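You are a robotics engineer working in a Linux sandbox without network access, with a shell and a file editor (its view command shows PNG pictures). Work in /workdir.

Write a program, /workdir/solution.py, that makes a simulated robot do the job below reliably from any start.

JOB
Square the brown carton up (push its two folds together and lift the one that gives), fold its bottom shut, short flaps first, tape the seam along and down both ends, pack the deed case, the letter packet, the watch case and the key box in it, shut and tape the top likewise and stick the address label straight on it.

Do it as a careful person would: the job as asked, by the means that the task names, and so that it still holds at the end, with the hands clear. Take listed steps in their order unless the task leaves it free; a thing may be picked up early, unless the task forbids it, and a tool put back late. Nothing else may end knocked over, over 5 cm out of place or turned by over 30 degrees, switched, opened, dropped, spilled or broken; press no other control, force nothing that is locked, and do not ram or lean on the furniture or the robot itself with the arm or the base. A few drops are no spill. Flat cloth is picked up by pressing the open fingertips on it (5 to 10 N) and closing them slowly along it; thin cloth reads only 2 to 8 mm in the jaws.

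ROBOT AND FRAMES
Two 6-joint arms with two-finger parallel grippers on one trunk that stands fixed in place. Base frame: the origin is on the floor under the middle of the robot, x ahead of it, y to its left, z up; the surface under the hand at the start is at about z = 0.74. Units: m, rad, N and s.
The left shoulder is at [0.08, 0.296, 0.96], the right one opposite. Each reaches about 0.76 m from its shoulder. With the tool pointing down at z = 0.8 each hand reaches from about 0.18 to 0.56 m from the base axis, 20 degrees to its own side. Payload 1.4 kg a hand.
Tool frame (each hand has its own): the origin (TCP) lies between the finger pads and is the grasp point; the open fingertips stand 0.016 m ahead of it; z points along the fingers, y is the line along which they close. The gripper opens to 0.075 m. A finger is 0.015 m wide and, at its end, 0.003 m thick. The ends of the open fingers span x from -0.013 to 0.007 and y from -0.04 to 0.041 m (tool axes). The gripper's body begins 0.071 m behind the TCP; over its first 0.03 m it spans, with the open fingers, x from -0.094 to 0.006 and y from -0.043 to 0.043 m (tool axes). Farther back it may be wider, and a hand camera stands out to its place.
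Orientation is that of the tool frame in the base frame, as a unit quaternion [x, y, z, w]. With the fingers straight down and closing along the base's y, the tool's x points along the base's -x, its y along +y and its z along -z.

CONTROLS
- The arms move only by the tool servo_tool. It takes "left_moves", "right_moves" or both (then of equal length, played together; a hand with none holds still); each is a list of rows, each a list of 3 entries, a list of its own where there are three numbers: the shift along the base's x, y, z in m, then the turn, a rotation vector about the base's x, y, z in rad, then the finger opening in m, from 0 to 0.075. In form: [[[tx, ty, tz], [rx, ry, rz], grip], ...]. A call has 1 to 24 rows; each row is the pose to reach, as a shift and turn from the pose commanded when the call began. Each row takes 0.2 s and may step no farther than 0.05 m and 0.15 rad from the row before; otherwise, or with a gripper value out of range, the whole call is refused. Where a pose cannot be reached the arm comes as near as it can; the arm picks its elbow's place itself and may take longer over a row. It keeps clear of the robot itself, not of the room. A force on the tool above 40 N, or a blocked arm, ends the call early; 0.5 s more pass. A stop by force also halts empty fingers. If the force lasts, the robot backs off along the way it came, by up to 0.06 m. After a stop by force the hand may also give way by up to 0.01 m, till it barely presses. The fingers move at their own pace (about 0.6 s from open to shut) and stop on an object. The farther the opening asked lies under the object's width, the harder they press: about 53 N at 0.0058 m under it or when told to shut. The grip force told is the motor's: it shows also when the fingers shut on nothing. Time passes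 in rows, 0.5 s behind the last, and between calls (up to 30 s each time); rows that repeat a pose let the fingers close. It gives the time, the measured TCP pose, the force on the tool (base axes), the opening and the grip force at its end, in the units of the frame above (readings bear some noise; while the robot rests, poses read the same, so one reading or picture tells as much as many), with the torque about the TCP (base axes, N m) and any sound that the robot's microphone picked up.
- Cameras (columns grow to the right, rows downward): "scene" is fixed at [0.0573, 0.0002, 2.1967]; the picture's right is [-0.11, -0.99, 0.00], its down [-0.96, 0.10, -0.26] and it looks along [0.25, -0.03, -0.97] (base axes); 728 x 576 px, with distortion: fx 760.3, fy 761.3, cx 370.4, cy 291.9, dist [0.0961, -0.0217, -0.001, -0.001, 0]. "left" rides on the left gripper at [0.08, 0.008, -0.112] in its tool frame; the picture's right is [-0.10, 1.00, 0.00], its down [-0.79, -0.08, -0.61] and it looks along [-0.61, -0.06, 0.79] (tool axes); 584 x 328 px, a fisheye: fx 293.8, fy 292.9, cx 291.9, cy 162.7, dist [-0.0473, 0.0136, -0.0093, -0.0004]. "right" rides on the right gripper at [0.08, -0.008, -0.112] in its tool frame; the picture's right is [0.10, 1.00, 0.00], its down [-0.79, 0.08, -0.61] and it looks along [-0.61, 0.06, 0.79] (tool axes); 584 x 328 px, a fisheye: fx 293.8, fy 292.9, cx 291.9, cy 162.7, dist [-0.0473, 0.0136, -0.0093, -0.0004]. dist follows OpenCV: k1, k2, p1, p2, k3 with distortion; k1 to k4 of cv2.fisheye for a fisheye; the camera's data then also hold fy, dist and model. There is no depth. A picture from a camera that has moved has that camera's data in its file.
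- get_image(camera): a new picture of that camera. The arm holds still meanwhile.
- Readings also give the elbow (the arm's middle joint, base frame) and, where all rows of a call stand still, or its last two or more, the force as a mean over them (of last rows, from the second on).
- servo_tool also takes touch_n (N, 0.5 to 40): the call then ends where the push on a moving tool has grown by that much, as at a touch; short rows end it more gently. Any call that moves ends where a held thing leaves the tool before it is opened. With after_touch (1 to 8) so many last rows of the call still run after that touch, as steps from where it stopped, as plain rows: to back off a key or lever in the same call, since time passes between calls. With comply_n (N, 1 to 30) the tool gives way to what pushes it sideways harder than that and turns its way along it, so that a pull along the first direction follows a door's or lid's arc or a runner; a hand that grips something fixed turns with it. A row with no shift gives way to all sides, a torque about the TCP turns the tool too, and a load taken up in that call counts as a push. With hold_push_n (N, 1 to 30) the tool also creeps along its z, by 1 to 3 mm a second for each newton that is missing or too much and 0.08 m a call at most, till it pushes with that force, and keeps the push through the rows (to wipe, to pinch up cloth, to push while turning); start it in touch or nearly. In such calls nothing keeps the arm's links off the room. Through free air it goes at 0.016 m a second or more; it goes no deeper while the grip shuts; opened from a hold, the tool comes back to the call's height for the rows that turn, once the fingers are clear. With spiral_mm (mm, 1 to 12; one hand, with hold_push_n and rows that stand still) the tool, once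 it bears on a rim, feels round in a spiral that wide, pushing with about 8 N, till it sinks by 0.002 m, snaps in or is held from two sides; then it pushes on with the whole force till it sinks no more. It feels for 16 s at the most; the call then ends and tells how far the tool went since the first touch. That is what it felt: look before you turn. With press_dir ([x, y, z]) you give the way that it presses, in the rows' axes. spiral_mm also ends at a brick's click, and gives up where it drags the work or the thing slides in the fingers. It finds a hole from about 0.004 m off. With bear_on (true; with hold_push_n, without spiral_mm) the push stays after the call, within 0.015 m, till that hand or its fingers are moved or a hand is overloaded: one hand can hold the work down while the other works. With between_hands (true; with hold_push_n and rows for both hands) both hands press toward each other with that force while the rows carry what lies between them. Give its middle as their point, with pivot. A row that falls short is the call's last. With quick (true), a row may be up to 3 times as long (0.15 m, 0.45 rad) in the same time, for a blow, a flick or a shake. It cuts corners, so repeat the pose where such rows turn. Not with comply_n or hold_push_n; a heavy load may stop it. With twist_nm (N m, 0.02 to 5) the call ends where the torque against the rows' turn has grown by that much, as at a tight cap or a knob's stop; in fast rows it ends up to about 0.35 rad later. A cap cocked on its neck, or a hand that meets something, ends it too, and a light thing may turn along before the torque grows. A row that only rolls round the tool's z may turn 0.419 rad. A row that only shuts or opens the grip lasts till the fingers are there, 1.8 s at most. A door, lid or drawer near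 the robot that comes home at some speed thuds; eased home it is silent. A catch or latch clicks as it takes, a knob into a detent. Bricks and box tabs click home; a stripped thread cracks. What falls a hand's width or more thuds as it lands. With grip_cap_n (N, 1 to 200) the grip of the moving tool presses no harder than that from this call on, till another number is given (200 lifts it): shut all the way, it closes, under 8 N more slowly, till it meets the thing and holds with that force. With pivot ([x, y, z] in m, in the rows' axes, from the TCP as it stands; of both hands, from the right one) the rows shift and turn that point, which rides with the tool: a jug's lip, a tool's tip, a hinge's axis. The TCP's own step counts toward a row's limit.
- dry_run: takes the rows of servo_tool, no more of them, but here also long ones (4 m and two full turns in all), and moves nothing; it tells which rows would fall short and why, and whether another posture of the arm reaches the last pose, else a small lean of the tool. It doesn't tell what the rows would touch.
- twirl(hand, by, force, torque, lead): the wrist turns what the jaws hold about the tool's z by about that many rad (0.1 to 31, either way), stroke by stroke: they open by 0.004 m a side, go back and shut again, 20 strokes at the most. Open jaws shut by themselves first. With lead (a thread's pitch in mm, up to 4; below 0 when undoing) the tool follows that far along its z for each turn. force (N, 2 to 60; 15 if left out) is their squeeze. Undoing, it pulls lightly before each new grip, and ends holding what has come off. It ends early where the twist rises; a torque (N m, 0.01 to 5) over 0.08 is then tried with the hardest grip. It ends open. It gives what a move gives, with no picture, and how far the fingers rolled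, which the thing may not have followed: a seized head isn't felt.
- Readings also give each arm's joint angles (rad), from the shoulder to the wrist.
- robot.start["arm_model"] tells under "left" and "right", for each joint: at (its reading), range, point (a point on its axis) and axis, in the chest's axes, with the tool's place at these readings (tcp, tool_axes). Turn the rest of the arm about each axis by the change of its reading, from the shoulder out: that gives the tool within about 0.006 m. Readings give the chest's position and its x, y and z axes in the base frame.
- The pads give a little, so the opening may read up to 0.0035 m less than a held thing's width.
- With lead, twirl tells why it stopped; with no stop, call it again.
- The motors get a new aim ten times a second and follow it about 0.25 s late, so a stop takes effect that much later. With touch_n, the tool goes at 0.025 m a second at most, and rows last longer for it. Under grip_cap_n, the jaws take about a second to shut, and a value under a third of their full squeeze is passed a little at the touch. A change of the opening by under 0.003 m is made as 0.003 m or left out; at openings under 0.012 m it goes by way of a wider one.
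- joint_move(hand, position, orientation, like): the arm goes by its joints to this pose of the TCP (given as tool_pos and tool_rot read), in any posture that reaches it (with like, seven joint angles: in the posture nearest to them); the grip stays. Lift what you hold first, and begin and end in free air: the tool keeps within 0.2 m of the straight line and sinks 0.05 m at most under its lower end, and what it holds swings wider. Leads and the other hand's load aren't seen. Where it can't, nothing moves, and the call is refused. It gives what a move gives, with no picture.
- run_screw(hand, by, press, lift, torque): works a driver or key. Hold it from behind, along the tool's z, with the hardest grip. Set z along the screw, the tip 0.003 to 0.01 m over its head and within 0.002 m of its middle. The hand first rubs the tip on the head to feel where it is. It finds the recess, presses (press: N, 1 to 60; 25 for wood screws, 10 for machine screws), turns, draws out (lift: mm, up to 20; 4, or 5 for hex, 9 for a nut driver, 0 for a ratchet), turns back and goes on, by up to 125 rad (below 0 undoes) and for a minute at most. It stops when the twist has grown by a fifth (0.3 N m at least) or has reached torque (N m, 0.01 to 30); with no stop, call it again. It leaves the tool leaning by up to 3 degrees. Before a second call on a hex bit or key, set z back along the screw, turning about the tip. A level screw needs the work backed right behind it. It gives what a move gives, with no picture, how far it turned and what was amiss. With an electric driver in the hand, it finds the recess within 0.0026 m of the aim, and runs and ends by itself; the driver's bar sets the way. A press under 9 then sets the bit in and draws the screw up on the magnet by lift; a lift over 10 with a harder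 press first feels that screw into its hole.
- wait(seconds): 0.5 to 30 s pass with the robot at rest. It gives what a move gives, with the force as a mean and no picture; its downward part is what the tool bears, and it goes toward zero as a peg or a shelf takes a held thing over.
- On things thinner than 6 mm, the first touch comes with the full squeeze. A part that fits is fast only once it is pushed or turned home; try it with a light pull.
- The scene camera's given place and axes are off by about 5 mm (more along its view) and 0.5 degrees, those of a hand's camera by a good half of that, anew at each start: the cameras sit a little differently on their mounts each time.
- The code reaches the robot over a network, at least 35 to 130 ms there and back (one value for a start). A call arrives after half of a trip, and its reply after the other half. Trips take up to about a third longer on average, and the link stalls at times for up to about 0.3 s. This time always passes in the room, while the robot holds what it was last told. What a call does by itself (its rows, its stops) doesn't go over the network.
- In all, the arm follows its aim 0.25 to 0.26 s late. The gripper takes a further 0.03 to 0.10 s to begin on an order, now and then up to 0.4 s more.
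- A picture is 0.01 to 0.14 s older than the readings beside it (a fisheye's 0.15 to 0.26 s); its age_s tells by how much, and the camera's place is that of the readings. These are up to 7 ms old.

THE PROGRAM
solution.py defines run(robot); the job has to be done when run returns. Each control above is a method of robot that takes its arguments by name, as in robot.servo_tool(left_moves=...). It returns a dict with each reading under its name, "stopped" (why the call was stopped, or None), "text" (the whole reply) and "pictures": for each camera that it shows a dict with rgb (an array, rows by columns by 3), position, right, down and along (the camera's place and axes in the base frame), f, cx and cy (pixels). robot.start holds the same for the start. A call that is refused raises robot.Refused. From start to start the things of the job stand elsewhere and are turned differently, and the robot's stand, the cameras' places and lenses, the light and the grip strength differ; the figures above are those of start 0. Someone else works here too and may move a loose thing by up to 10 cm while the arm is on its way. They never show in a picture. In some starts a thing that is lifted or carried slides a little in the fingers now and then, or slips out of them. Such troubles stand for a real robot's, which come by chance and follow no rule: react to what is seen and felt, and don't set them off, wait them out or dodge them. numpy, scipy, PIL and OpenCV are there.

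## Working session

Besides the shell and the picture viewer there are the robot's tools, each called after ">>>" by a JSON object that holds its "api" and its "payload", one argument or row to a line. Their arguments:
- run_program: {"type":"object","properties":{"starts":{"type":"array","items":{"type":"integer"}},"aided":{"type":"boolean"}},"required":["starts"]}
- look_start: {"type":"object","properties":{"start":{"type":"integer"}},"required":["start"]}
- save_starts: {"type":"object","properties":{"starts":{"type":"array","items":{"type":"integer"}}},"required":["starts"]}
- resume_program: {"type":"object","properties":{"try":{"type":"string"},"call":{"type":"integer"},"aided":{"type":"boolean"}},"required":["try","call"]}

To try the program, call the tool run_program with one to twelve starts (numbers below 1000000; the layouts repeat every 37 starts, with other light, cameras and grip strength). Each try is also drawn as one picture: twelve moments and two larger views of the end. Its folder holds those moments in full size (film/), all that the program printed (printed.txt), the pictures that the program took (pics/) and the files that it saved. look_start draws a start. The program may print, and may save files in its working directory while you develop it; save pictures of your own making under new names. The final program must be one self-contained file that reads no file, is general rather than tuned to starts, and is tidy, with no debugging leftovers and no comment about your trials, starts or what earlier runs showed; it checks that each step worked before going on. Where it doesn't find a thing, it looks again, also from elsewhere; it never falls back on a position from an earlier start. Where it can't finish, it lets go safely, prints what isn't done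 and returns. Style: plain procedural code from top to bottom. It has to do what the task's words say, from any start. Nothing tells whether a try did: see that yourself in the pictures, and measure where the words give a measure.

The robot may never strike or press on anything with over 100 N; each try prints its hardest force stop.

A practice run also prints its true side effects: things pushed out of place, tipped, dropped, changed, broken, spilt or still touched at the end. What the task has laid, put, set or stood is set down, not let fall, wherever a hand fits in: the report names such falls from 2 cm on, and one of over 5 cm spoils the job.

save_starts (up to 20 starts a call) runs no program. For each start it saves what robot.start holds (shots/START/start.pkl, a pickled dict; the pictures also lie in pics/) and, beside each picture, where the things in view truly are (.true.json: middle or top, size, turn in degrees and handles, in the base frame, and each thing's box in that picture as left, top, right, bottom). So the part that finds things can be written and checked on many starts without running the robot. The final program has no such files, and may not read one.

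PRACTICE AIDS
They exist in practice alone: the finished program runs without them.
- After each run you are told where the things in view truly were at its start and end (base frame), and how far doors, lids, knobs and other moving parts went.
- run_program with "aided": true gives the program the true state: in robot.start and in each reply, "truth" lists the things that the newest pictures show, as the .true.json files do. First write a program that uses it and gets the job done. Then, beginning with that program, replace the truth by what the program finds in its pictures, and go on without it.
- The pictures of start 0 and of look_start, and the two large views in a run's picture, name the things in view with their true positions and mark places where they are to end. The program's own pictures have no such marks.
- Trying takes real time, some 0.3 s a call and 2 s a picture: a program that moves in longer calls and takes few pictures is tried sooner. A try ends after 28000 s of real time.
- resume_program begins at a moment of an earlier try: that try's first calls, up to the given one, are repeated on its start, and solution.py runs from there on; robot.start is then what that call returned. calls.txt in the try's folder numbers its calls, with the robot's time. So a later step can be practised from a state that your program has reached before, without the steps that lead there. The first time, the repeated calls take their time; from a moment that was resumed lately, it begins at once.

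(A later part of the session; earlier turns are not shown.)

View /workdir/runs/169_start197/film.png

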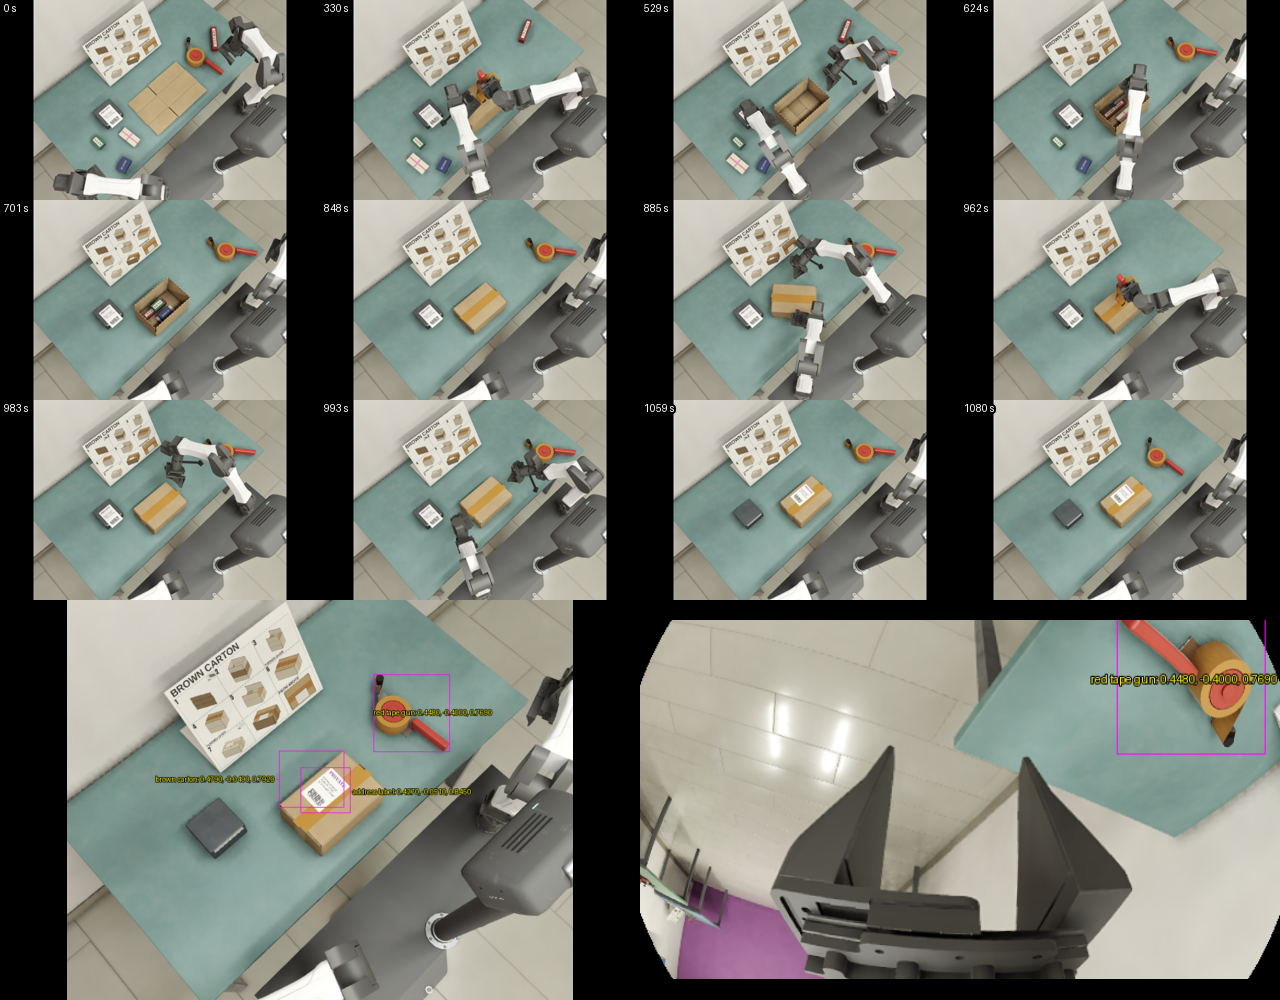

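>>> {"api": "run_program", "payload": {
  "starts": [208,209,210,211,212,213,214,215,216,217]
}}

```text
start 208: the program ran to its end; ended at 1059 s after 616 calls; force stops 0; side effects: none; picture: runs/173_start208/film.png
truly, at the start (base frame, m): deed case middle [0.626, -0.471, 0.758], turned -47.0 degrees; brown carton inside top [0.523, 0.144, 0.823], turned -121.0 degrees; letter packet middle [0.43, 0.447, 0.752], turned 48.0 degrees; watch case middle [0.549, 0.527, 0.756], turned -94.0 degrees; key box middle [0.585, 0.343, 0.753], turned 161.0 degrees; address label middle [0.71, 0.369, 0.815], turned -75.0 degrees; brown carton right bottom flap middle [0.382, -0.004, 0.745], turned to -0.0 degrees (shut 90.0, open 0.0); brown carton back bottom flap middle [0.4, 0.032, 0.751], turned to 0.0 degrees (shut 90.0, open 0.0); brown carton back wall middle [0.478, -0.015, 0.751], turned to 178.0 degrees (shut 90.0, open 0.0); brown carton back top flap middle [0.556, -0.063, 0.751], turned to 0.0 degrees (shut 90.0, open 0.0); brown carton front bottom flap middle [0.483, 0.169, 0.742], turned to 0.0 degrees (shut 90.0, open 0.0); brown carton left bottom flap middle [0.507, 0.201, 0.748], turned to 0.0 degrees (shut 90.0, open 0.0); brown carton left wall middle [0.582, 0.155, 0.748], turned to 2.0 degrees (shut 90.0, open 0.0); brown carton front top flap middle [0.639, 0.073, 0.742], turned to 0.0 degrees (shut 90.0, open 0.0)
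truly, at the end (base frame, m): brown carton middle [0.504, 0.001, 0.792], turned -89.0 degrees; address label middle [0.448, -0.005, 0.845], turned -178.0 degrees
truly, parts that move: brown carton right bottom flap turns from 90 (shut) to 0 (open) degrees: -0 at the start, -0.1 to 172 on the way, 89.7 at the end; brown carton back bottom flap turns from 90 (shut) to 0 (open) degrees: 0 at the start, -3.5 to 90.4 on the way, 90 at the end; brown carton back wall turns from 90 (shut) to 0 (open) degrees: 178 at the start, 87.7 to 178 on the way, 92.2 at the end; brown carton back top flap turns from 90 (shut) to 0 (open) degrees: 0 at the start, -1.5 to 90.3 on the way, 90.2 at the end; brown carton front bottom flap turns from 90 (shut) to 0 (open) degrees: 0 at the start, -0.4 to 90.3 on the way, 90.2 at the end; brown carton left bottom flap turns from 90 (shut) to 0 (open) degrees: 0 at the start, -11.3 to 96.6 on the way, 89.7 at the end; brown carton left wall turns from 90 (shut) to 0 (open) degrees: 2 at the start, 2 to 92.3 on the way, 87.8 at the end; brown carton front top flap turns from 90 (shut) to 0 (open) degrees: 0 at the start, -2.6 to 90.3 on the way, 90.3 at the end
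The carton is packed, taped and labelled.

start 209: the program ran to its end; ended at 1233 s after 717 calls; force stops 1, the hardest at 40 N; side effects: none; picture: runs/173_start209/film.png
truly, at the start (base frame, m): brown carton middle [0.483, 0.196, 0.742], turned -104.0 degrees; deed case middle [0.454, -0.451, 0.758], turned 127.0 degrees; brown carton inside top [0.44, 0.207, 0.823], turned -104.0 degrees; letter packet middle [0.363, 0.404, 0.752], turned -144.0 degrees; watch case middle [0.483, 0.403, 0.756], turned -161.0 degrees; key box middle [0.668, 0.125, 0.753], turned -179.0 degrees; address label middle [0.674, 0.346, 0.815], turned -69.0 degrees; brown carton right bottom flap middle [0.35, 0.023, 0.745], turned to -0.0 degrees (shut 90.0, open 0.0); brown carton back bottom flap middle [0.356, 0.063, 0.751], turned to 0.0 degrees (shut 90.0, open 0.0); brown carton back wall middle [0.445, 0.041, 0.751], turned to 178.0 degrees (shut 90.0, open 0.0); brown carton back top flap middle [0.533, 0.019, 0.751], turned to 0.0 degrees (shut 90.0, open 0.0); brown carton front bottom flap middle [0.395, 0.218, 0.742], turned to 0.0 degrees (shut 90.0, open 0.0); brown carton left bottom flap middle [0.408, 0.256, 0.748], turned to 0.0 degrees (shut 90.0, open 0.0); red tape gun middle [0.534, -0.254, 0.769], turned -16.0 degrees; brown carton left wall middle [0.493, 0.235, 0.748], turned to 2.0 degrees (shut 90.0, open 0.0); brown carton front top flap middle [0.572, 0.174, 0.742], turned to 0.0 degrees (shut 90.0, open 0.0)
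truly, at the end (base frame, m): brown carton middle [0.494, 0.003, 0.792], turned -90.0 degrees; address label middle [0.453, 0.004, 0.845], turned -179.0 degrees
truly, parts that move: brown carton right bottom flap turns from 90 (shut) to 0 (open) degrees: -0 at the start, -1.2 to 172 on the way, 89.7 at the end; brown carton back bottom flap turns from 90 (shut) to 0 (open) degrees: 0 at the start, -3.5 to 90.4 on the way, 90 at the end; brown carton back wall turns from 90 (shut) to 0 (open) degrees: 178 at the start, 87.5 to 178 on the way, 92.4 at the end; brown carton back top flap turns from 90 (shut) to 0 (open) degrees: 0 at the start, -1.3 to 90.4 on the way, 90.2 at the end; brown carton front bottom flap turns from 90 (shut) to 0 (open) degrees: 0 at the start, -0.5 to 90.3 on the way, 90.2 at the end; brown carton left bottom flap turns from 90 (shut) to 0 (open) degrees: 0 at the start, -10.9 to 101 on the way, 89.7 at the end; brown carton left wall turns from 90 (shut) to 0 (open) degrees: 2 at the start, 2 to 92.5 on the way, 87.6 at the end; brown carton front top flap turns from 90 (shut) to 0 (open) degrees: 0 at the start, -5 to 90.3 on the way, 90.3 at the end
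At 668 s: trying again, because the key box is not rightly between the fingers.
At 706 s: trying again, because the key box cannot be taken as it lies.
At 739 s: trying again, because the key box cannot be taken as it lies.
At 1114 s: trying again, because stopped in row 1 (left hand): the force on the tool passed its limit at 40 N (the readings are from after the stop); the commanded pose is now the measured one.
At 1128 s: trying again, because the feeder is gone.
The carton is packed, taped and labelled.

start 210: the program ran to its end; ended at 1160 s after 661 calls; force stops 0; side effects: none; picture: runs/173_start210/film.png
truly, at the start (base frame, m): brown carton middle [0.491, 0.037, 0.742], turned -88.0 degrees; deed case middle [0.61, -0.494, 0.758], turned 108.0 degrees; brown carton inside top [0.446, 0.036, 0.823], turned -88.0 degrees; letter packet middle [0.445, 0.341, 0.752], turned 67.0 degrees; watch case middle [0.652, 0.45, 0.756], turned 148.0 degrees; key box middle [0.713, -0.055, 0.753], turned -74.0 degrees; address label middle [0.656, 0.272, 0.815], turned -100.0 degrees; brown carton back bottom flap middle [0.405, -0.125, 0.751], turned to 0.0 degrees (shut 90.0, open 0.0); brown carton front bottom flap middle [0.399, 0.034, 0.742], turned to 0.0 degrees (shut 90.0, open 0.0); brown carton left bottom flap middle [0.402, 0.075, 0.748], turned to 0.0 degrees (shut 90.0, open 0.0); brown carton back wall middle [0.496, -0.122, 0.751], turned to 178.0 degrees (shut 90.0, open 0.0); brown carton left wall middle [0.489, 0.077, 0.748], turned to 2.0 degrees (shut 90.0, open 0.0); brown carton back top flap middle [0.587, -0.119, 0.751], turned to 0.0 degrees (shut 90.0, open 0.0); brown carton front top flap middle [0.582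, 0.04, 0.742], turned to 0.0 degrees (shut 90.0, open 0.0); brown carton left top flap middle [0.577, 0.08, 0.748], turned to 0.0 degrees (shut 90.0, open 0.0)
truly, at the end (base frame, m): brown carton middle [0.5, 0.0, 0.792], turned -93.0 degrees; address label middle [0.453, -0.007, 0.845], turned 177.0 degrees
truly, parts that move: brown carton back bottom flap turns from 90 (shut) to 0 (open) degrees: 0 at the start, -2.7 to 90.3 on the way, 90 at the end; brown carton front bottom flap turns from 90 (shut) to 0 (open) degrees: 0 at the start, -1 to 90.3 on the way, 90 at the end; brown carton left bottom flap turns from 90 (shut) to 0 (open) degrees: 0 at the start, -11.2 to 97.1 on the way, 89.7 at the end; brown carton back wall turns from 90 (shut) to 0 (open) degrees: 178 at the start, 87.2 to 178 on the way, 92.4 at the end; brown carton left wall turns from 90 (shut) to 0 (open) degrees: 2 at the start, 2 to 92.8 on the way, 87.6 at the end; brown carton back top flap turns from 90 (shut) to 0 (open) degrees: 0 at the start, -0.9 to 90.3 on the way, 90.3 at the end; brown carton front top flap turns from 90 (shut) to 0 (open) degrees: 0 at the start, -0.9 to 90.3 on the way, 90.3 at the end; brown carton left top flap turns from 90 (shut) to 0 (open) degrees: 0 at the start, -0.9 to 172 on the way, 100 at the end
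The carton is packed, taped and labelled.

start 211: the program ran to its end; ended at 1280 s after 721 calls; force stops 2, the hardest at 53 N; side effects: none; picture: runs/173_start211/film.png
truly, at the start (base frame, m): brown carton middle [0.422, 0.031, 0.742], turned -93.0 degrees; deed case middle [0.414, -0.559, 0.758], turned 124.0 degrees; brown carton inside top [0.378, 0.033, 0.823], turned -93.0 degrees; letter packet middle [0.23, 0.196, 0.752], turned 82.0 degrees; watch case middle [0.288, 0.43, 0.756], turned 153.0 degrees; key box middle [0.381, 0.237, 0.753], turned -42.0 degrees; address label middle [0.523, 0.262, 0.815], turned -64.0 degrees; brown carton left bottom flap middle [0.337, 0.076, 0.748], turned to 0.0 degrees (shut 90.0, open 0.0); brown carton left wall middle [0.424, 0.071, 0.748], turned to 2.0 degrees (shut 90.0, open 0.0); brown carton front bottom flap middle [0.331, 0.036, 0.742], turned to 0.0 degrees (shut 90.0, open 0.0); brown carton back bottom flap middle [0.322, -0.124, 0.751], turned to 0.0 degrees (shut 90.0, open 0.0); label feeder middle [0.547, 0.274, 0.777], turned -64.0 degrees; brown carton left top flap middle [0.512, 0.066, 0.748], turned to 0.0 degrees (shut 90.0, open 0.0); brown carton back wall middle [0.413, -0.129, 0.751], turned to 178.0 degrees (shut 90.0, open 0.0); brown carton front top flap middle [0.513, 0.026, 0.742], turned to 0.0 degrees (shut 90.0, open 0.0); brown carton back top flap middle [0.505, -0.134, 0.751], turned to 0.0 degrees (shut 90.0, open 0.0)
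truly, at the end (base frame, m): brown carton middle [0.487, -0.058, 0.792], turned -90.0 degrees; address label middle [0.436, -0.063, 0.845], turned -179.0 degrees; red tape gun middle [0.402, -0.331, 0.769], turned 23.0 degrees
truly, parts that move: brown carton left bottom flap turns from 90 (shut) to 0 (open) degrees: 0 at the start, -10.9 to 96.9 on the way, 89.7 at the end; brown carton left wall turns from 90 (shut) to 0 (open) degrees: 2 at the start, 2 to 92.4 on the way, 88.1 at the end; brown carton front bottom flap turns from 90 (shut) to 0 (open) degrees: 0 at the start, -0.4 to 90.3 on the way, 90 at the end; brown carton back bottom flap turns from 90 (shut) to 0 (open) degrees: 0 at the start, -3 to 90.3 on the way, 90 at the end; brown carton left top flap turns from 90 (shut) to 0 (open) degrees: 0 at the start, -1.4 to 172 on the way, 100.4 at the end; brown carton back wall turns from 90 (shut) to 0 (open) degrees: 178 at the start, 87.6 to 178 on the way, 91.9 at the end; brown carton front top flap turns from 90 (shut) to 0 (open) degrees: 0 at the start, -4.5 to 90.3 on the way, 90.3 at the end; brown carton back top flap turns from 90 (shut) to 0 (open) degrees: 0 at the start, -0.6 to 90.3 on the way, 90.3 at the end
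At 147 s: trying again, because a thing has slipped out of the left hand.
At 158 s: trying again, because stopped in row 8 (left hand): the force on the tool passed its limit at 53 N (the readings are from after the stop); the commanded pose is now the measured one.
At 180 s: trying again, because stopped in row 4 (left hand): the force on the tool passed its limit at 40 N (the readings are from after the stop); the commanded pose is now the measured one.
At 910 s: trying again, because a thing has slipped out of the right hand.
The carton is packed, taped and labelled.

start 212: the program ran to its end; ended at 1184 s after 673 calls; force stops 0; side effects: none; picture: runs/173_start212/film.png
truly, at the start (base frame, m): deed case middle [0.532, -0.335, 0.758], turned 15.0 degrees; brown carton inside top [0.473, 0.299, 0.823], turned -110.0 degrees; letter packet middle [0.444, 0.555, 0.752], turned 65.0 degrees; watch case middle [0.62, 0.568, 0.756], turned -136.0 degrees; key box middle [0.368, 0.365, 0.753], turned 71.0 degrees; address label middle [0.732, 0.403, 0.815], turned -79.0 degrees; brown carton right bottom flap middle [0.365, 0.125, 0.745], turned to -0.0 degrees (shut 90.0, open 0.0); brown carton back bottom flap middle [0.375, 0.165, 0.751], turned to 0.0 degrees (shut 90.0, open 0.0); brown carton back wall middle [0.461, 0.134, 0.751], turned to 178.0 degrees (shut 90.0, open 0.0); brown carton back top flap middle [0.547, 0.103, 0.751], turned to 0.0 degrees (shut 90.0, open 0.0); brown carton front bottom flap middle [0.429, 0.315, 0.742], turned to 0.0 degrees (shut 90.0, open 0.0); brown carton left bottom flap middle [0.446, 0.351, 0.748], turned to 0.0 degrees (shut 90.0, open 0.0); brown carton left wall middle [0.529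, 0.322, 0.748], turned to 2.0 degrees (shut 90.0, open 0.0); red tape gun middle [0.601, -0.186, 0.769], turned 9.0 degrees; brown carton front top flap middle [0.601, 0.253, 0.742], turned to 0.0 degrees (shut 90.0, open 0.0)
truly, at the end (base frame, m): brown carton middle [0.509, 0.005, 0.792], turned -91.0 degrees; address label middle [0.469, 0.011, 0.845], turned 180.0 degrees
truly, parts that move: brown carton right bottom flap turns from 90 (shut) to 0 (open) degrees: -0 at the start, -0.2 to 172 on the way, 90 at the end; brown carton back bottom flap turns from 90 (shut) to 0 (open) degrees: 0 at the start, -2.9 to 90.3 on the way, 90 at the end; brown carton back wall turns from 90 (shut) to 0 (open) degrees: 178 at the start, 87.2 to 178 on the way, 92.4 at the end; brown carton back top flap turns from 90 (shut) to 0 (open) degrees: 0 at the start, -1.3 to 90.3 on the way, 90.2 at the end; brown carton front bottom flap turns from 90 (shut) to 0 (open) degrees: 0 at the start, -0.5 to 90.3 on the way, 90 at the end; brown carton left bottom flap turns from 90 (shut) to 0 (open) degrees: 0 at the start, -11.1 to 101.8 on the way, 89.7 at the end; brown carton left wall turns from 90 (shut) to 0 (open) degrees: 2 at the start, 2 to 92.8 on the way, 87.6 at the end; brown carton front top flap turns from 90 (shut) to 0 (open) degrees: 0 at the start, -5.7 to 90.3 on the way, 90.3 at the end
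At 128 s: trying again, because a thing has slipped out of the left hand.
The carton is packed, taped and labelled.

start 213: the program ran to its end; ended at 1062 s after 591 calls; force stops 0; side effects: none; picture: runs/173_start213/film.png
truly, at the start (base frame, m): brown carton middle [0.36, 0.074, 0.742], turned -87.0 degrees; deed case middle [0.459, -0.481, 0.758], turned 10.0 degrees; brown carton inside top [0.316, 0.072, 0.823], turned -87.0 degrees; letter packet middle [0.352, 0.297, 0.752], turned -90.0 degrees; watch case middle [0.445, 0.295, 0.756], turned 8.0 degrees; key box middle [0.356, 0.493, 0.753], turned 20.0 degrees; address label middle [0.609, 0.31, 0.815], turned -59.0 degrees; brown carton back bottom flap middle [0.277, -0.09, 0.751], turned to 0.0 degrees (shut 90.0, open 0.0); brown carton back wall middle [0.368, -0.086, 0.751], turned to 178.0 degrees (shut 90.0, open 0.0); brown carton front bottom flap middle [0.269, 0.07, 0.742], turned to 0.0 degrees (shut 90.0, open 0.0); brown carton left bottom flap middle [0.271, 0.11, 0.748], turned to 0.0 degrees (shut 90.0, open 0.0); brown carton left wall middle [0.359, 0.114, 0.748], turned to 2.0 degrees (shut 90.0, open 0.0); brown carton left top flap middle [0.446, 0.118, 0.748], turned to 0.0 degrees (shut 90.0, open 0.0); brown carton back top flap middle [0.46, -0.081, 0.751], turned to 0.0 degrees (shut 90.0, open 0.0); brown carton front top flap middle [0.452, 0.079, 0.742], turned to 0.0 degrees (shut 90.0, open 0.0); label feeder middle [0.631, 0.324, 0.777], turned -59.0 degrees
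truly, at the end (base frame, m): brown carton middle [0.489, -0.04, 0.792], turned -90.0 degrees; address label middle [0.44, -0.042, 0.845], turned -178.0 degrees
truly, parts that move: brown carton back bottom flap turns from 90 (shut) to 0 (open) degrees: 0 at the start, -2.9 to 90.3 on the way, 90 at the end; brown carton back wall turns from 90 (shut) to 0 (open) degrees: 178 at the start, 87.7 to 178 on the way, 91.9 at the end; brown carton front bottom flap turns from 90 (shut) to 0 (open) degrees: 0 at the start, -0.4 to 90.3 on the way, 90.2 at the end; brown carton left bottom flap turns from 90 (shut) to 0 (open) degrees: 0 at the start, -10.8 to 96.2 on the way, 89.7 at the end; brown carton left wall turns from 90 (shut) to 0 (open) degrees: 2 at the start, 2 to 92.3 on the way, 88.1 at the end; brown carton left top flap turns from 90 (shut) to 0 (open) degrees: 0 at the start, -1 to 172 on the way, 100.3 at the end; brown carton back top flap turns from 90 (shut) to 0 (open) degrees: 0 at the start, -0.4 to 90.3 on the way, 90.3 at the end; brown carton front top flap turns from 90 (shut) to 0 (open) degrees: 0 at the start, -1.3 to 90.3 on the way, 90.3 at the end
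The carton is packed, taped and labelled.

start 214: the program ran to its end; ended at 1083 s after 613 calls; force stops 0; side effects: none; picture: runs/173_start214/film.png
truly, at the start (base frame, m): brown carton middle [0.449, 0.051, 0.742], turned -99.0 degrees; deed case middle [0.414, -0.56, 0.758], turned -30.0 degrees; brown carton inside top [0.405, 0.057, 0.823], turned -99.0 degrees; letter packet middle [0.244, 0.286, 0.752], turned -177.0 degrees; watch case middle [0.307, 0.44, 0.756], turned -130.0 degrees; key box middle [0.439, 0.398, 0.753], turned 62.0 degrees; address label middle [0.49, 0.28, 0.815], turned -90.0 degrees; brown carton back bottom flap middle [0.335, -0.094, 0.751], turned to 0.0 degrees (shut 90.0, open 0.0); brown carton right bottom flap middle [0.333, -0.134, 0.745], turned to -0.0 degrees (shut 90.0, open 0.0); brown carton back wall middle [0.425, -0.107, 0.751], turned to 178.0 degrees (shut 90.0, open 0.0); brown carton front bottom flap middle [0.359, 0.065, 0.742], turned to 0.0 degrees (shut 90.0, open 0.0); brown carton left bottom flap middle [0.369, 0.104, 0.748], turned to 0.0 degrees (shut 90.0, open 0.0); brown carton left wall middle [0.455, 0.09, 0.748], turned to 2.0 degrees (shut 90.0, open 0.0); brown carton back top flap middle [0.515, -0.121, 0.751], turned to 0.0 degrees (shut 90.0, open 0.0); brown carton front top flap middle [0.54, 0.037, 0.742], turned to 0.0 degrees (shut 90.0, open 0.0); brown carton left top flap middle [0.542, 0.077, 0.748], turned to 0.0 degrees (shut 90.0, open 0.0)
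truly, at the end (base frame, m): brown carton middle [0.492, -0.046, 0.792], turned -91.0 degrees; address label middle [0.445, -0.046, 0.845], turned -179.0 degrees; red tape gun middle [0.398, -0.351, 0.769], turned 4.0 degrees
truly, parts that move: brown carton back bottom flap turns from 90 (shut) to 0 (open) degrees: 0 at the start, -2.8 to 90.3 on the way, 90 at the end; brown carton right bottom flap turns from 90 (shut) to 0 (open) degrees: -0 at the start, -0 to 172 on the way, 89.7 at the end; brown carton back wall turns from 90 (shut) to 0 (open) degrees: 178 at the start, 86.5 to 178 on the way, 92.4 at the end; brown carton front bottom flap turns from 90 (shut) to 0 (open) degrees: 0 at the start, -0.6 to 90.3 on the way, 90 at the end; brown carton left bottom flap turns from 90 (shut) to 0 (open) degrees: 0 at the start, -10.6 to 100.5 on the way, 89.7 at the end; brown carton left wall turns from 90 (shut) to 0 (open) degrees: 2 at the start, 2 to 93.5 on the way, 87.6 at the end; brown carton back top flap turns from 90 (shut) to 0 (open) degrees: 0 at the start, -1.5 to 90.3 on the way, 90.3 at the end; brown carton front top flap turns from 90 (shut) to 0 (open) degrees: 0 at the start, -2.5 to 90.3 on the way, 90.3 at the end
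The carton is packed, taped and labelled.

start 215: the program ran to its end; ended at 1043 s after 583 calls; force stops 0; side effects: none; picture: runs/173_start215/film.png
truly, at the start (base frame, m): brown carton middle [0.48, 0.077, 0.742], turned -101.0 degrees; deed case middle [0.441, -0.499, 0.758], turned -52.0 degrees; brown carton inside top [0.436, 0.085, 0.823], turned -101.0 degrees; letter packet middle [0.314, 0.309, 0.752], turned -99.0 degrees; watch case middle [0.546, 0.487, 0.756], turned 64.0 degrees; key box middle [0.421, 0.257, 0.753], turned -21.0 degrees; address label middle [0.548, 0.339, 0.815], turned -73.0 degrees; brown carton back bottom flap middle [0.36, -0.063, 0.751], turned to 0.0 degrees (shut 90.0, open 0.0); brown carton right bottom flap middle [0.357, -0.103, 0.745], turned to -0.0 degrees (shut 90.0, open 0.0); brown carton back wall middle [0.45, -0.08, 0.751], turned to 178.0 degrees (shut 90.0, open 0.0); brown carton front bottom flap middle [0.39, 0.094, 0.742], turned to 0.0 degrees (shut 90.0, open 0.0); brown carton left bottom flap middle [0.402, 0.133, 0.748], turned to 0.0 degrees (shut 90.0, open 0.0); brown carton back top flap middle [0.54, -0.098, 0.751], turned to 0.0 degrees (shut 90.0, open 0.0); brown carton left wall middle [0.488, 0.116, 0.748], turned to 2.0 degrees (shut 90.0, open 0.0); red tape gun middle [0.443, -0.285, 0.769], turned 5.0 degrees; brown carton front top flap middle [0.57, 0.06, 0.742], turned to 0.0 degrees (shut 90.0, open 0.0)
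truly, at the end (base frame, m): brown carton middle [0.498, 0.003, 0.792], turned -92.0 degrees; address label middle [0.453, 0.004, 0.845], turned 180.0 degrees
truly, parts that move: brown carton back bottom flap turns from 90 (shut) to 0 (open) degrees: 0 at the start, -3.3 to 90.3 on the way, 90 at the end; brown carton right bottom flap turns from 90 (shut) to 0 (open) degrees: -0 at the start, -0 to 172 on the way, 89.7 at the end; brown carton back wall turns from 90 (shut) to 0 (open) degrees: 178 at the start, 87.7 to 178 on the way, 91.6 at the end; brown carton front bottom flap turns from 90 (shut) to 0 (open) degrees: 0 at the start, -0.7 to 90.3 on the way, 90 at the end; brown carton left bottom flap turns from 90 (shut) to 0 (open) degrees: 0 at the start, -11.2 to 95.4 on the way, 89.7 at the end; brown carton back top flap turns from 90 (shut) to 0 (open) degrees: 0 at the start, -1.9 to 90.3 on the way, 90.2 at the end; brown carton left wall turns from 90 (shut) to 0 (open) degrees: 2 at the start, 2 to 92.3 on the way, 88.4 at the end; brown carton front top flap turns from 90 (shut) to 0 (open) degrees: 0 at the start, -4.9 to 90.3 on the way, 90.3 at the end
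The carton is packed, taped and labelled.

start 216: the program ran to its end; ended at 1058 s after 599 calls; force stops 0; side effects: none; picture: runs/173_start216/film.png
truly, at the start (base frame, m): brown carton middle [0.43, 0.099, 0.742], turned -89.0 degrees; deed case middle [0.529, -0.448, 0.758], turned 170.0 degrees; brown carton inside top [0.385, 0.099, 0.823], turned -89.0 degrees; letter packet middle [0.374, 0.316, 0.752], turned -35.0 degrees; watch case middle [0.446, 0.451, 0.756], turned 118.0 degrees; key box middle [0.599, 0.451, 0.753], turned 61.0 degrees; address label middle [0.614, 0.31, 0.815], turned -95.0 degrees; brown carton back bottom flap middle [0.342, -0.062, 0.751], turned to 0.0 degrees (shut 90.0, open 0.0); brown carton front bottom flap middle [0.339, 0.098, 0.742], turned to 0.0 degrees (shut 90.0, open 0.0); brown carton back wall middle [0.433, -0.06, 0.751], turned to 178.0 degrees (shut 90.0, open 0.0); brown carton left bottom flap middle [0.342, 0.138, 0.748], turned to 0.0 degrees (shut 90.0, open 0.0); brown carton left wall middle [0.429, 0.14, 0.748], turned to 2.0 degrees (shut 90.0, open 0.0); brown carton back top flap middle [0.524, -0.059, 0.751], turned to 0.0 degrees (shut 90.0, open 0.0); brown carton left top flap middle [0.517, 0.141, 0.748], turned to 0.0 degrees (shut 90.0, open 0.0); brown carton front top flap middle [0.521, 0.101, 0.742], turned to 0.0 degrees (shut 90.0, open 0.0); label feeder middle [0.64, 0.307, 0.777], turned -95.0 degrees
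truly, at the end (base frame, m): brown carton middle [0.494, -0.013, 0.792], turned -90.0 degrees; address label middle [0.443, -0.015, 0.845], turned 180.0 degrees
truly, parts that move: brown carton back bottom flap turns from 90 (shut) to 0 (open) degrees: 0 at the start, -2.7 to 90.3 on the way, 90 at the end; brown carton front bottom flap turns from 90 (shut) to 0 (open) degrees: 0 at the start, -0.7 to 90.3 on the way, 90 at the end; brown carton back wall turns from 90 (shut) to 0 (open) degrees: 178 at the start, 87.6 to 178 on the way, 91.6 at the end; brown carton left bottom flap turns from 90 (shut) to 0 (open) degrees: 0 at the start, -10.9 to 96.6 on the way, 89.7 at the end; brown carton left wall turns from 90 (shut) to 0 (open) degrees: 2 at the start, 2 to 92.4 on the way, 88.4 at the end; brown carton back top flap turns from 90 (shut) to 0 (open) degrees: 0 at the start, -0.8 to 90.3 on the way, 90.2 at the end; brown carton left top flap turns from 90 (shut) to 0 (open) degrees: 0 at the start, -0.9 to 172 on the way, 99.4 at the end; brown carton front top flap turns from 90 (shut) to 0 (open) degrees: 0 at the start, -3.6 to 90.3 on the way, 90.3 at the end
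The carton is packed, taped and labelled.

start 217: the program ran to its end; ended at 1065 s after 608 calls; force stops 0; side effects: none; picture: runs/173_start217/film.png
truly, at the start (base frame, m): brown carton middle [0.325, 0.071, 0.742], turned -73.0 degrees; deed case middle [0.371, -0.458, 0.758], turned 150.0 degrees; brown carton inside top [0.282, 0.058, 0.823], turned -73.0 degrees; letter packet middle [0.297, 0.364, 0.752], turned 19.0 degrees; watch case middle [0.323, 0.509, 0.756], turned -39.0 degrees; key box middle [0.346, 0.272, 0.753], turned -16.0 degrees; address label middle [0.527, 0.332, 0.815], turned -84.0 degrees; brown carton back bottom flap middle [0.285, -0.108, 0.751], turned to 0.0 degrees (shut 90.0, open 0.0); brown carton front bottom flap middle [0.238, 0.045, 0.742], turned to 0.0 degrees (shut 90.0, open 0.0); brown carton back wall middle [0.372, -0.081, 0.751], turned to 178.0 degrees (shut 90.0, open 0.0); brown carton left bottom flap middle [0.229, 0.084, 0.748], turned to 0.0 degrees (shut 90.0, open 0.0); brown carton left wall middle [0.313, 0.11, 0.748], turned to 2.0 degrees (shut 90.0, open 0.0); brown carton left top flap middle [0.397, 0.135, 0.748], turned to 0.0 degrees (shut 90.0, open 0.0); brown carton back top flap middle [0.459, -0.055, 0.751], turned to 0.0 degrees (shut 90.0, open 0.0); brown carton front top flap middle [0.412, 0.098, 0.742], turned to 0.0 degrees (shut 90.0, open 0.0); label feeder middle [0.553, 0.335, 0.777], turned -84.0 degrees
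truly, at the end (base frame, m): brown carton middle [0.492, 0.001, 0.792], turned -93.0 degrees; address label middle [0.441, 0.005, 0.845], turned 177.0 degrees; red tape gun middle [0.399, -0.294, 0.769], turned -14.0 degrees
truly, parts that move: brown carton back bottom flap turns from 90 (shut) to 0 (open) degrees: 0 at the start, -3.2 to 90.3 on the way, 90 at the end; brown carton front bottom flap turns from 90 (shut) to 0 (open) degrees: 0 at the start, -0.5 to 90.3 on the way, 90 at the end; brown carton back wall turns from 90 (shut) to 0 (open) degrees: 178 at the start, 87.3 to 178 on the way, 91.9 at the end; brown carton left bottom flap turns from 90 (shut) to 0 (open) degrees: 0 at the start, -11.2 to 95.6 on the way, 89.7 at the end; brown carton left wall turns from 90 (shut) to 0 (open) degrees: 2 at the start, 2 to 92.7 on the way, 88.1 at the end; brown carton left top flap turns from 90 (shut) to 0 (open) degrees: 0 at the start, -1.1 to 172 on the way, 99.7 at the end; brown carton back top flap turns from 90 (shut) to 0 (open) degrees: 0 at the start, -0.9 to 90.3 on the way, 90.2 at the end; brown carton front top flap turns from 90 (shut) to 0 (open) degrees: 0 at the start, -2.9 to 90.4 on the way, 90.3 at the end
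At 134 s: trying again, because the table is not to be felt.
At 614 s: trying again, because the watch case is not rightly between the fingers.
The carton is packed, taped and labelled.
```

```bash
cd /workdir; rm -rf /tmp/src_173; cp -r dev/src /tmp/src_173; cp solution.py /tmp/solution_173.py; python3 - <<'EOF'
from PIL import Image, ImageDraw
import glob
ims=[]
for s in range(208,218):
    fs=sorted(glob.glob(f'runs/173_start{s}/film/*.png'))
    print(s,[f.split('_')[-1][:-5] for f in fs], Image.open(fs[0]).size)
    a,b=Image.open(fs[0]).convert('RGB'),Image.open(fs[-1]).convert('RGB')
    ims.append((s,a,b))
w,h=ims[0][1].size
for k in range(2):
    W,H=400,int(400*h/w)
    M=Image.new('RGB',(W*5,H*2))
    for i,(s,a,b) in enumerate(ims[5*k:5*k+5]):
        M.paste(a.resize((W,H)),(i*W,0)); M.paste(b.resize((W,H)),(i*W,H)); ImageDraw.Draw(M).text((i*W+4,4),str(s),fill='red')
    M.save(f'v/end{k}.png')
EOF
```

```text
208 ['0', '310', '492', '588', '683', '807', '857', '896', '958', '996', '1035', '1059'] (640, 400)
209 ['0', '411', '642', '739', '814', '964', '1014', '1022', '1096', '1138', '1209', '1233'] (640, 400)
210 ['0', '333', '546', '677', '752', '836', '941', '974', '996', '1070', '1136', '1160'] (640, 400)
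211 ['0', '444', '621', '735', '850', '1019', '1074', '1082', '1158', '1201', '1248', '1280'] (640, 400)
212 ['0', '416', '595', '720', '793', '927', '975', '1007', '1070', '1089', '1159', '1184'] (640, 400)
213 ['0', '326', '502', '588', '701', '813', '851', '878', '960', '995', '1039', '1062'] (640, 400)
214 ['0', '307', '511', '607', '683', '835', '881', '969', '980', '989', '1061', '1083'] (640, 400)
215 ['0', '327', '453', '550', '663', '747', '832', '869', '928', '1021', '1021', '1043'] (640, 400)
216 ['0', '325', '498', '578', '681', '765', '850', '891', '964', '997', '1035', '1058'] (640, 400)
217 ['0', '323', '506', '584', '689', '772', '856', '897', '970', '1003', '1040', '1065'] (640, 400)
```

View /workdir/v/end0.png

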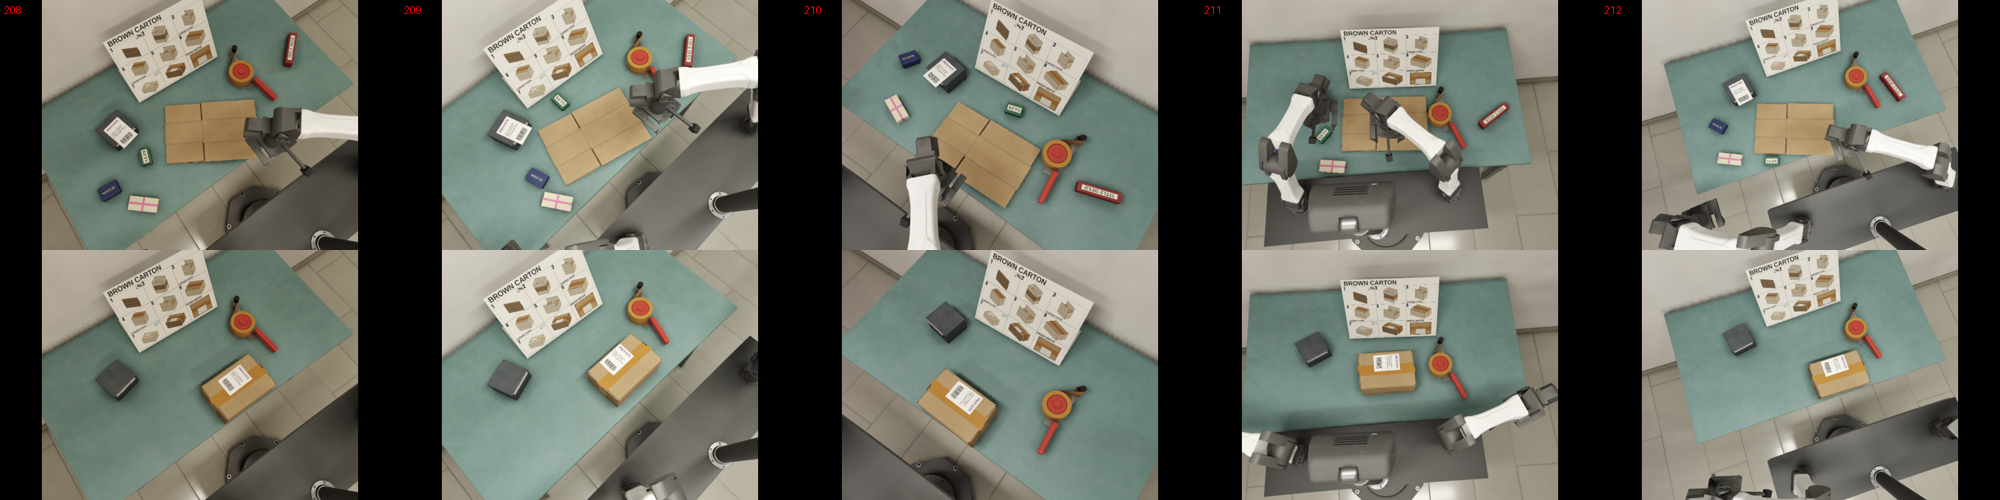

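View /workdir/v/end1.png

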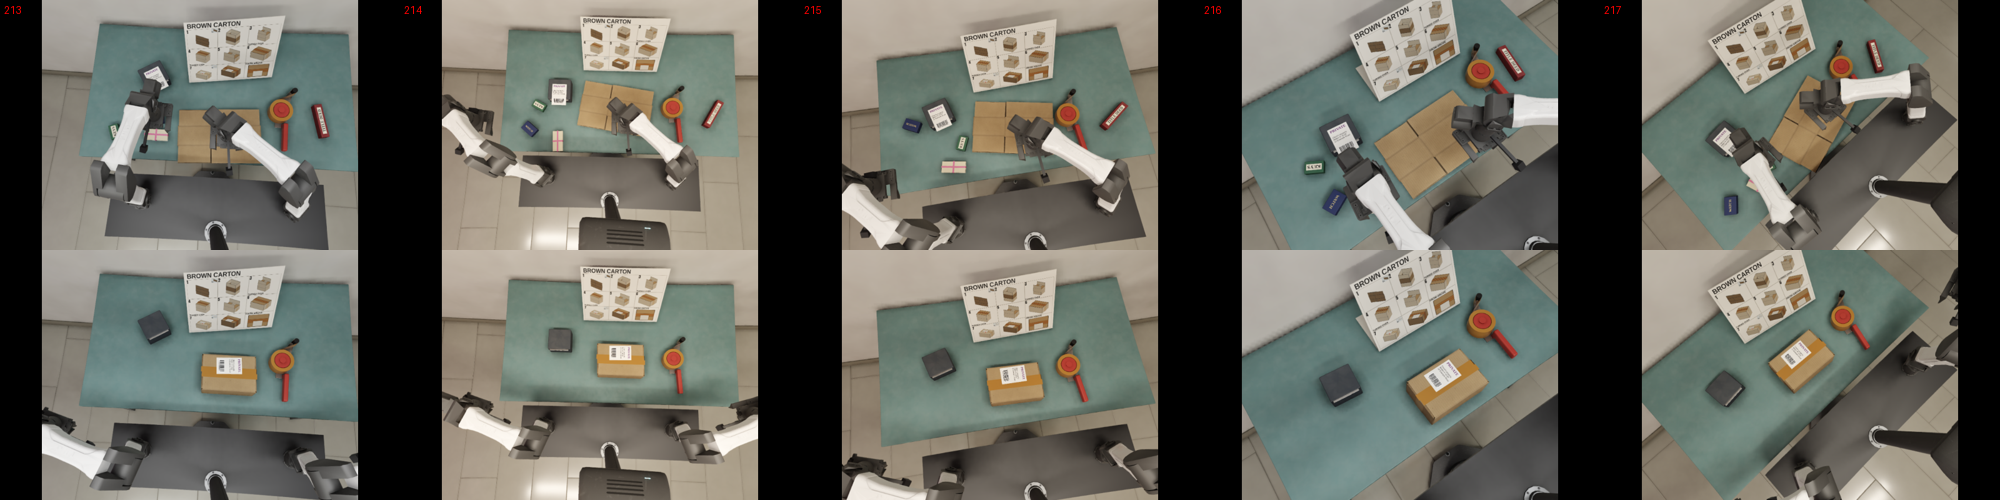

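```bash
cd /workdir; python3 - <<'EOF'
import re,ast,collections
s=open('solution.py').read(); t=ast.parse(s)
names=collections.Counter(re.findall(r'\b[A-Za-z_][A-Za-z_0-9]*\b',s))
for n in t.body:
    if isinstance(n,(ast.FunctionDef,ast.ClassDef)) and names[n.name]<2: print('unused',n.name)
    if isinstance(n,ast.Assign):
        for x in ast.walk(n.targets[0]):
            if isinstance(x,ast.Name) and names[x.id]<2: print('unused const',x.id)
st=collections.defaultdict(lambda:[0,0])
for n in ast.walk(t):
    if isinstance(n,ast.Subscript) and isinstance(n.slice,ast.Constant) and isinstance(n.slice.value,str):
        st[n.slice.value][isinstance(n.ctx,ast.Load)]+=1
for k,(w,r) in st.items():
    if w and not r and s.count('"%s"'%k)<=w: print('written only',k)
for f in ast.walk(t):
    if isinstance(f,ast.FunctionDef):
        loads={x.id for x in ast.walk(f) if isinstance(x,ast.Name) and isinstance(x.ctx,ast.Load)}
        stores={x.id for x in ast.walk(f) if isinstance(x,ast.Name) and isinstance(x.ctx,ast.Store)}|{a.arg for a in f.args.args}
        u=[x for x in stores-loads if x!='_']
        if u: print('unused local',f.name,u)
print([l for l in s.splitlines() if re.search(r'\bprint\(|open\(|import ',l)])
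print([l.strip() for l in s.splitlines() if re.search(r'(?i)\b(trial|start \d|run \d|debug|truth|todo)\b',l)])
EOF
grep -n "#" solution.py | cut -c1-150; python3 dev/at.py 173_start211 135 185 4 0.6; cp v/a.png v/a211.png; python3 dev/at.py 173_start209 1095 1140 4 0.6
```

```text
unused local picking_poses ['place']
['import contextlib', 'import itertools', 'import re', 'from functools import partial', 'import cv2', 'import numpy as np', 'from scipy.spatial.transform import Rotation', 'from scipy.stats import siegelslopes', '            print("At %.0f s: trying again, because %s." % (STATE["reply"]["time_s"], trouble))', '            print("While letting go: %s." % trouble)', '            print("Stopped because %s. Not done: %s." % (trouble, ", ".join(name for name, _ in steps[done:])))', '    print("The carton is packed, taped and labelled.")']
[]
34:# ---------------------------------------------------------------- geometry
79:# ---------------------------------------------------------------- the arms' build
162:# ---------------------------------------------------------------- moving
163:# A pose is (position, axes) or (position, axes, push): where the tool truly is to be, and with
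164:# what force it is to bear on the work there. The soft joints are commanded beyond it to match.
319:# ---------------------------------------------------------------- finding a free way
470:# ---------------------------------------------------------------- pictures
471:# Colours are (log red/green, log blue/green, log green), each less the table top's.
683:# ---------------------------------------------------------------- the things on the table
698:# The flat carton's flaps differ in length, so each side also has a finer shape of its own.
717:# How the tape gun can rest: its roll about the handle, the rise of its nose, and the height of the handle's root.
718:# It rolls back where the handle hangs over the table's edge.
1110:# ---------------------------------------------------------------- squaring and turning the carton
1115:# The carton bottom up, on its side and upright, and where the bottom's tape then shows on an end wall.
1323:# ---------------------------------------------------------------- folding the flaps
1324:# A rim is (middle, axes) of the carton's upper opening: x across it, away from the robot, y along it, z up.
1325:# A flap is named by the direction in which its wall faces.
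1505:# ---------------------------------------------------------------- the tape gun
1506:# Its axes as it lies on the table: x from the handle to the nose, z up; the origin is under its middle.
1870:# ---------------------------------------------------------------- handling the goods
1871:# A grip is (turned about, tilt along the thing, shift along it, twist, lean across it).
1872:# The thing turns and leans to suit the jaws as they shut.
1874:# Where the goods go: how far from the seam, how far to the left at least (the right short flap swings deep
1875:# into the carton), and how high over the table.
1878:# Tilts and rolls of the tool at which the fingertips find hold on a thing's top; the later ones reach farther.
2149:# ---------------------------------------------------------------- the label
2153:# The carton's walls spring back a little out of square, so its long edges lie askew by this much.
2261:# ---------------------------------------------------------------- the job
162 162
108_left 136 | 112_left 141 | 131_scene 165 | 135_scene 170 | 140_left 177 | 173 173
668_right 1096 | 669_scene 1096 | 670_scene 1096 | 674_left 1102 | 676_left 1104 | 685_scene 1120 | 690_left 1126 | 692_left 1128 | 693_scene 1128 | 698_scene 1133 | 701_scene 1138 | 
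```

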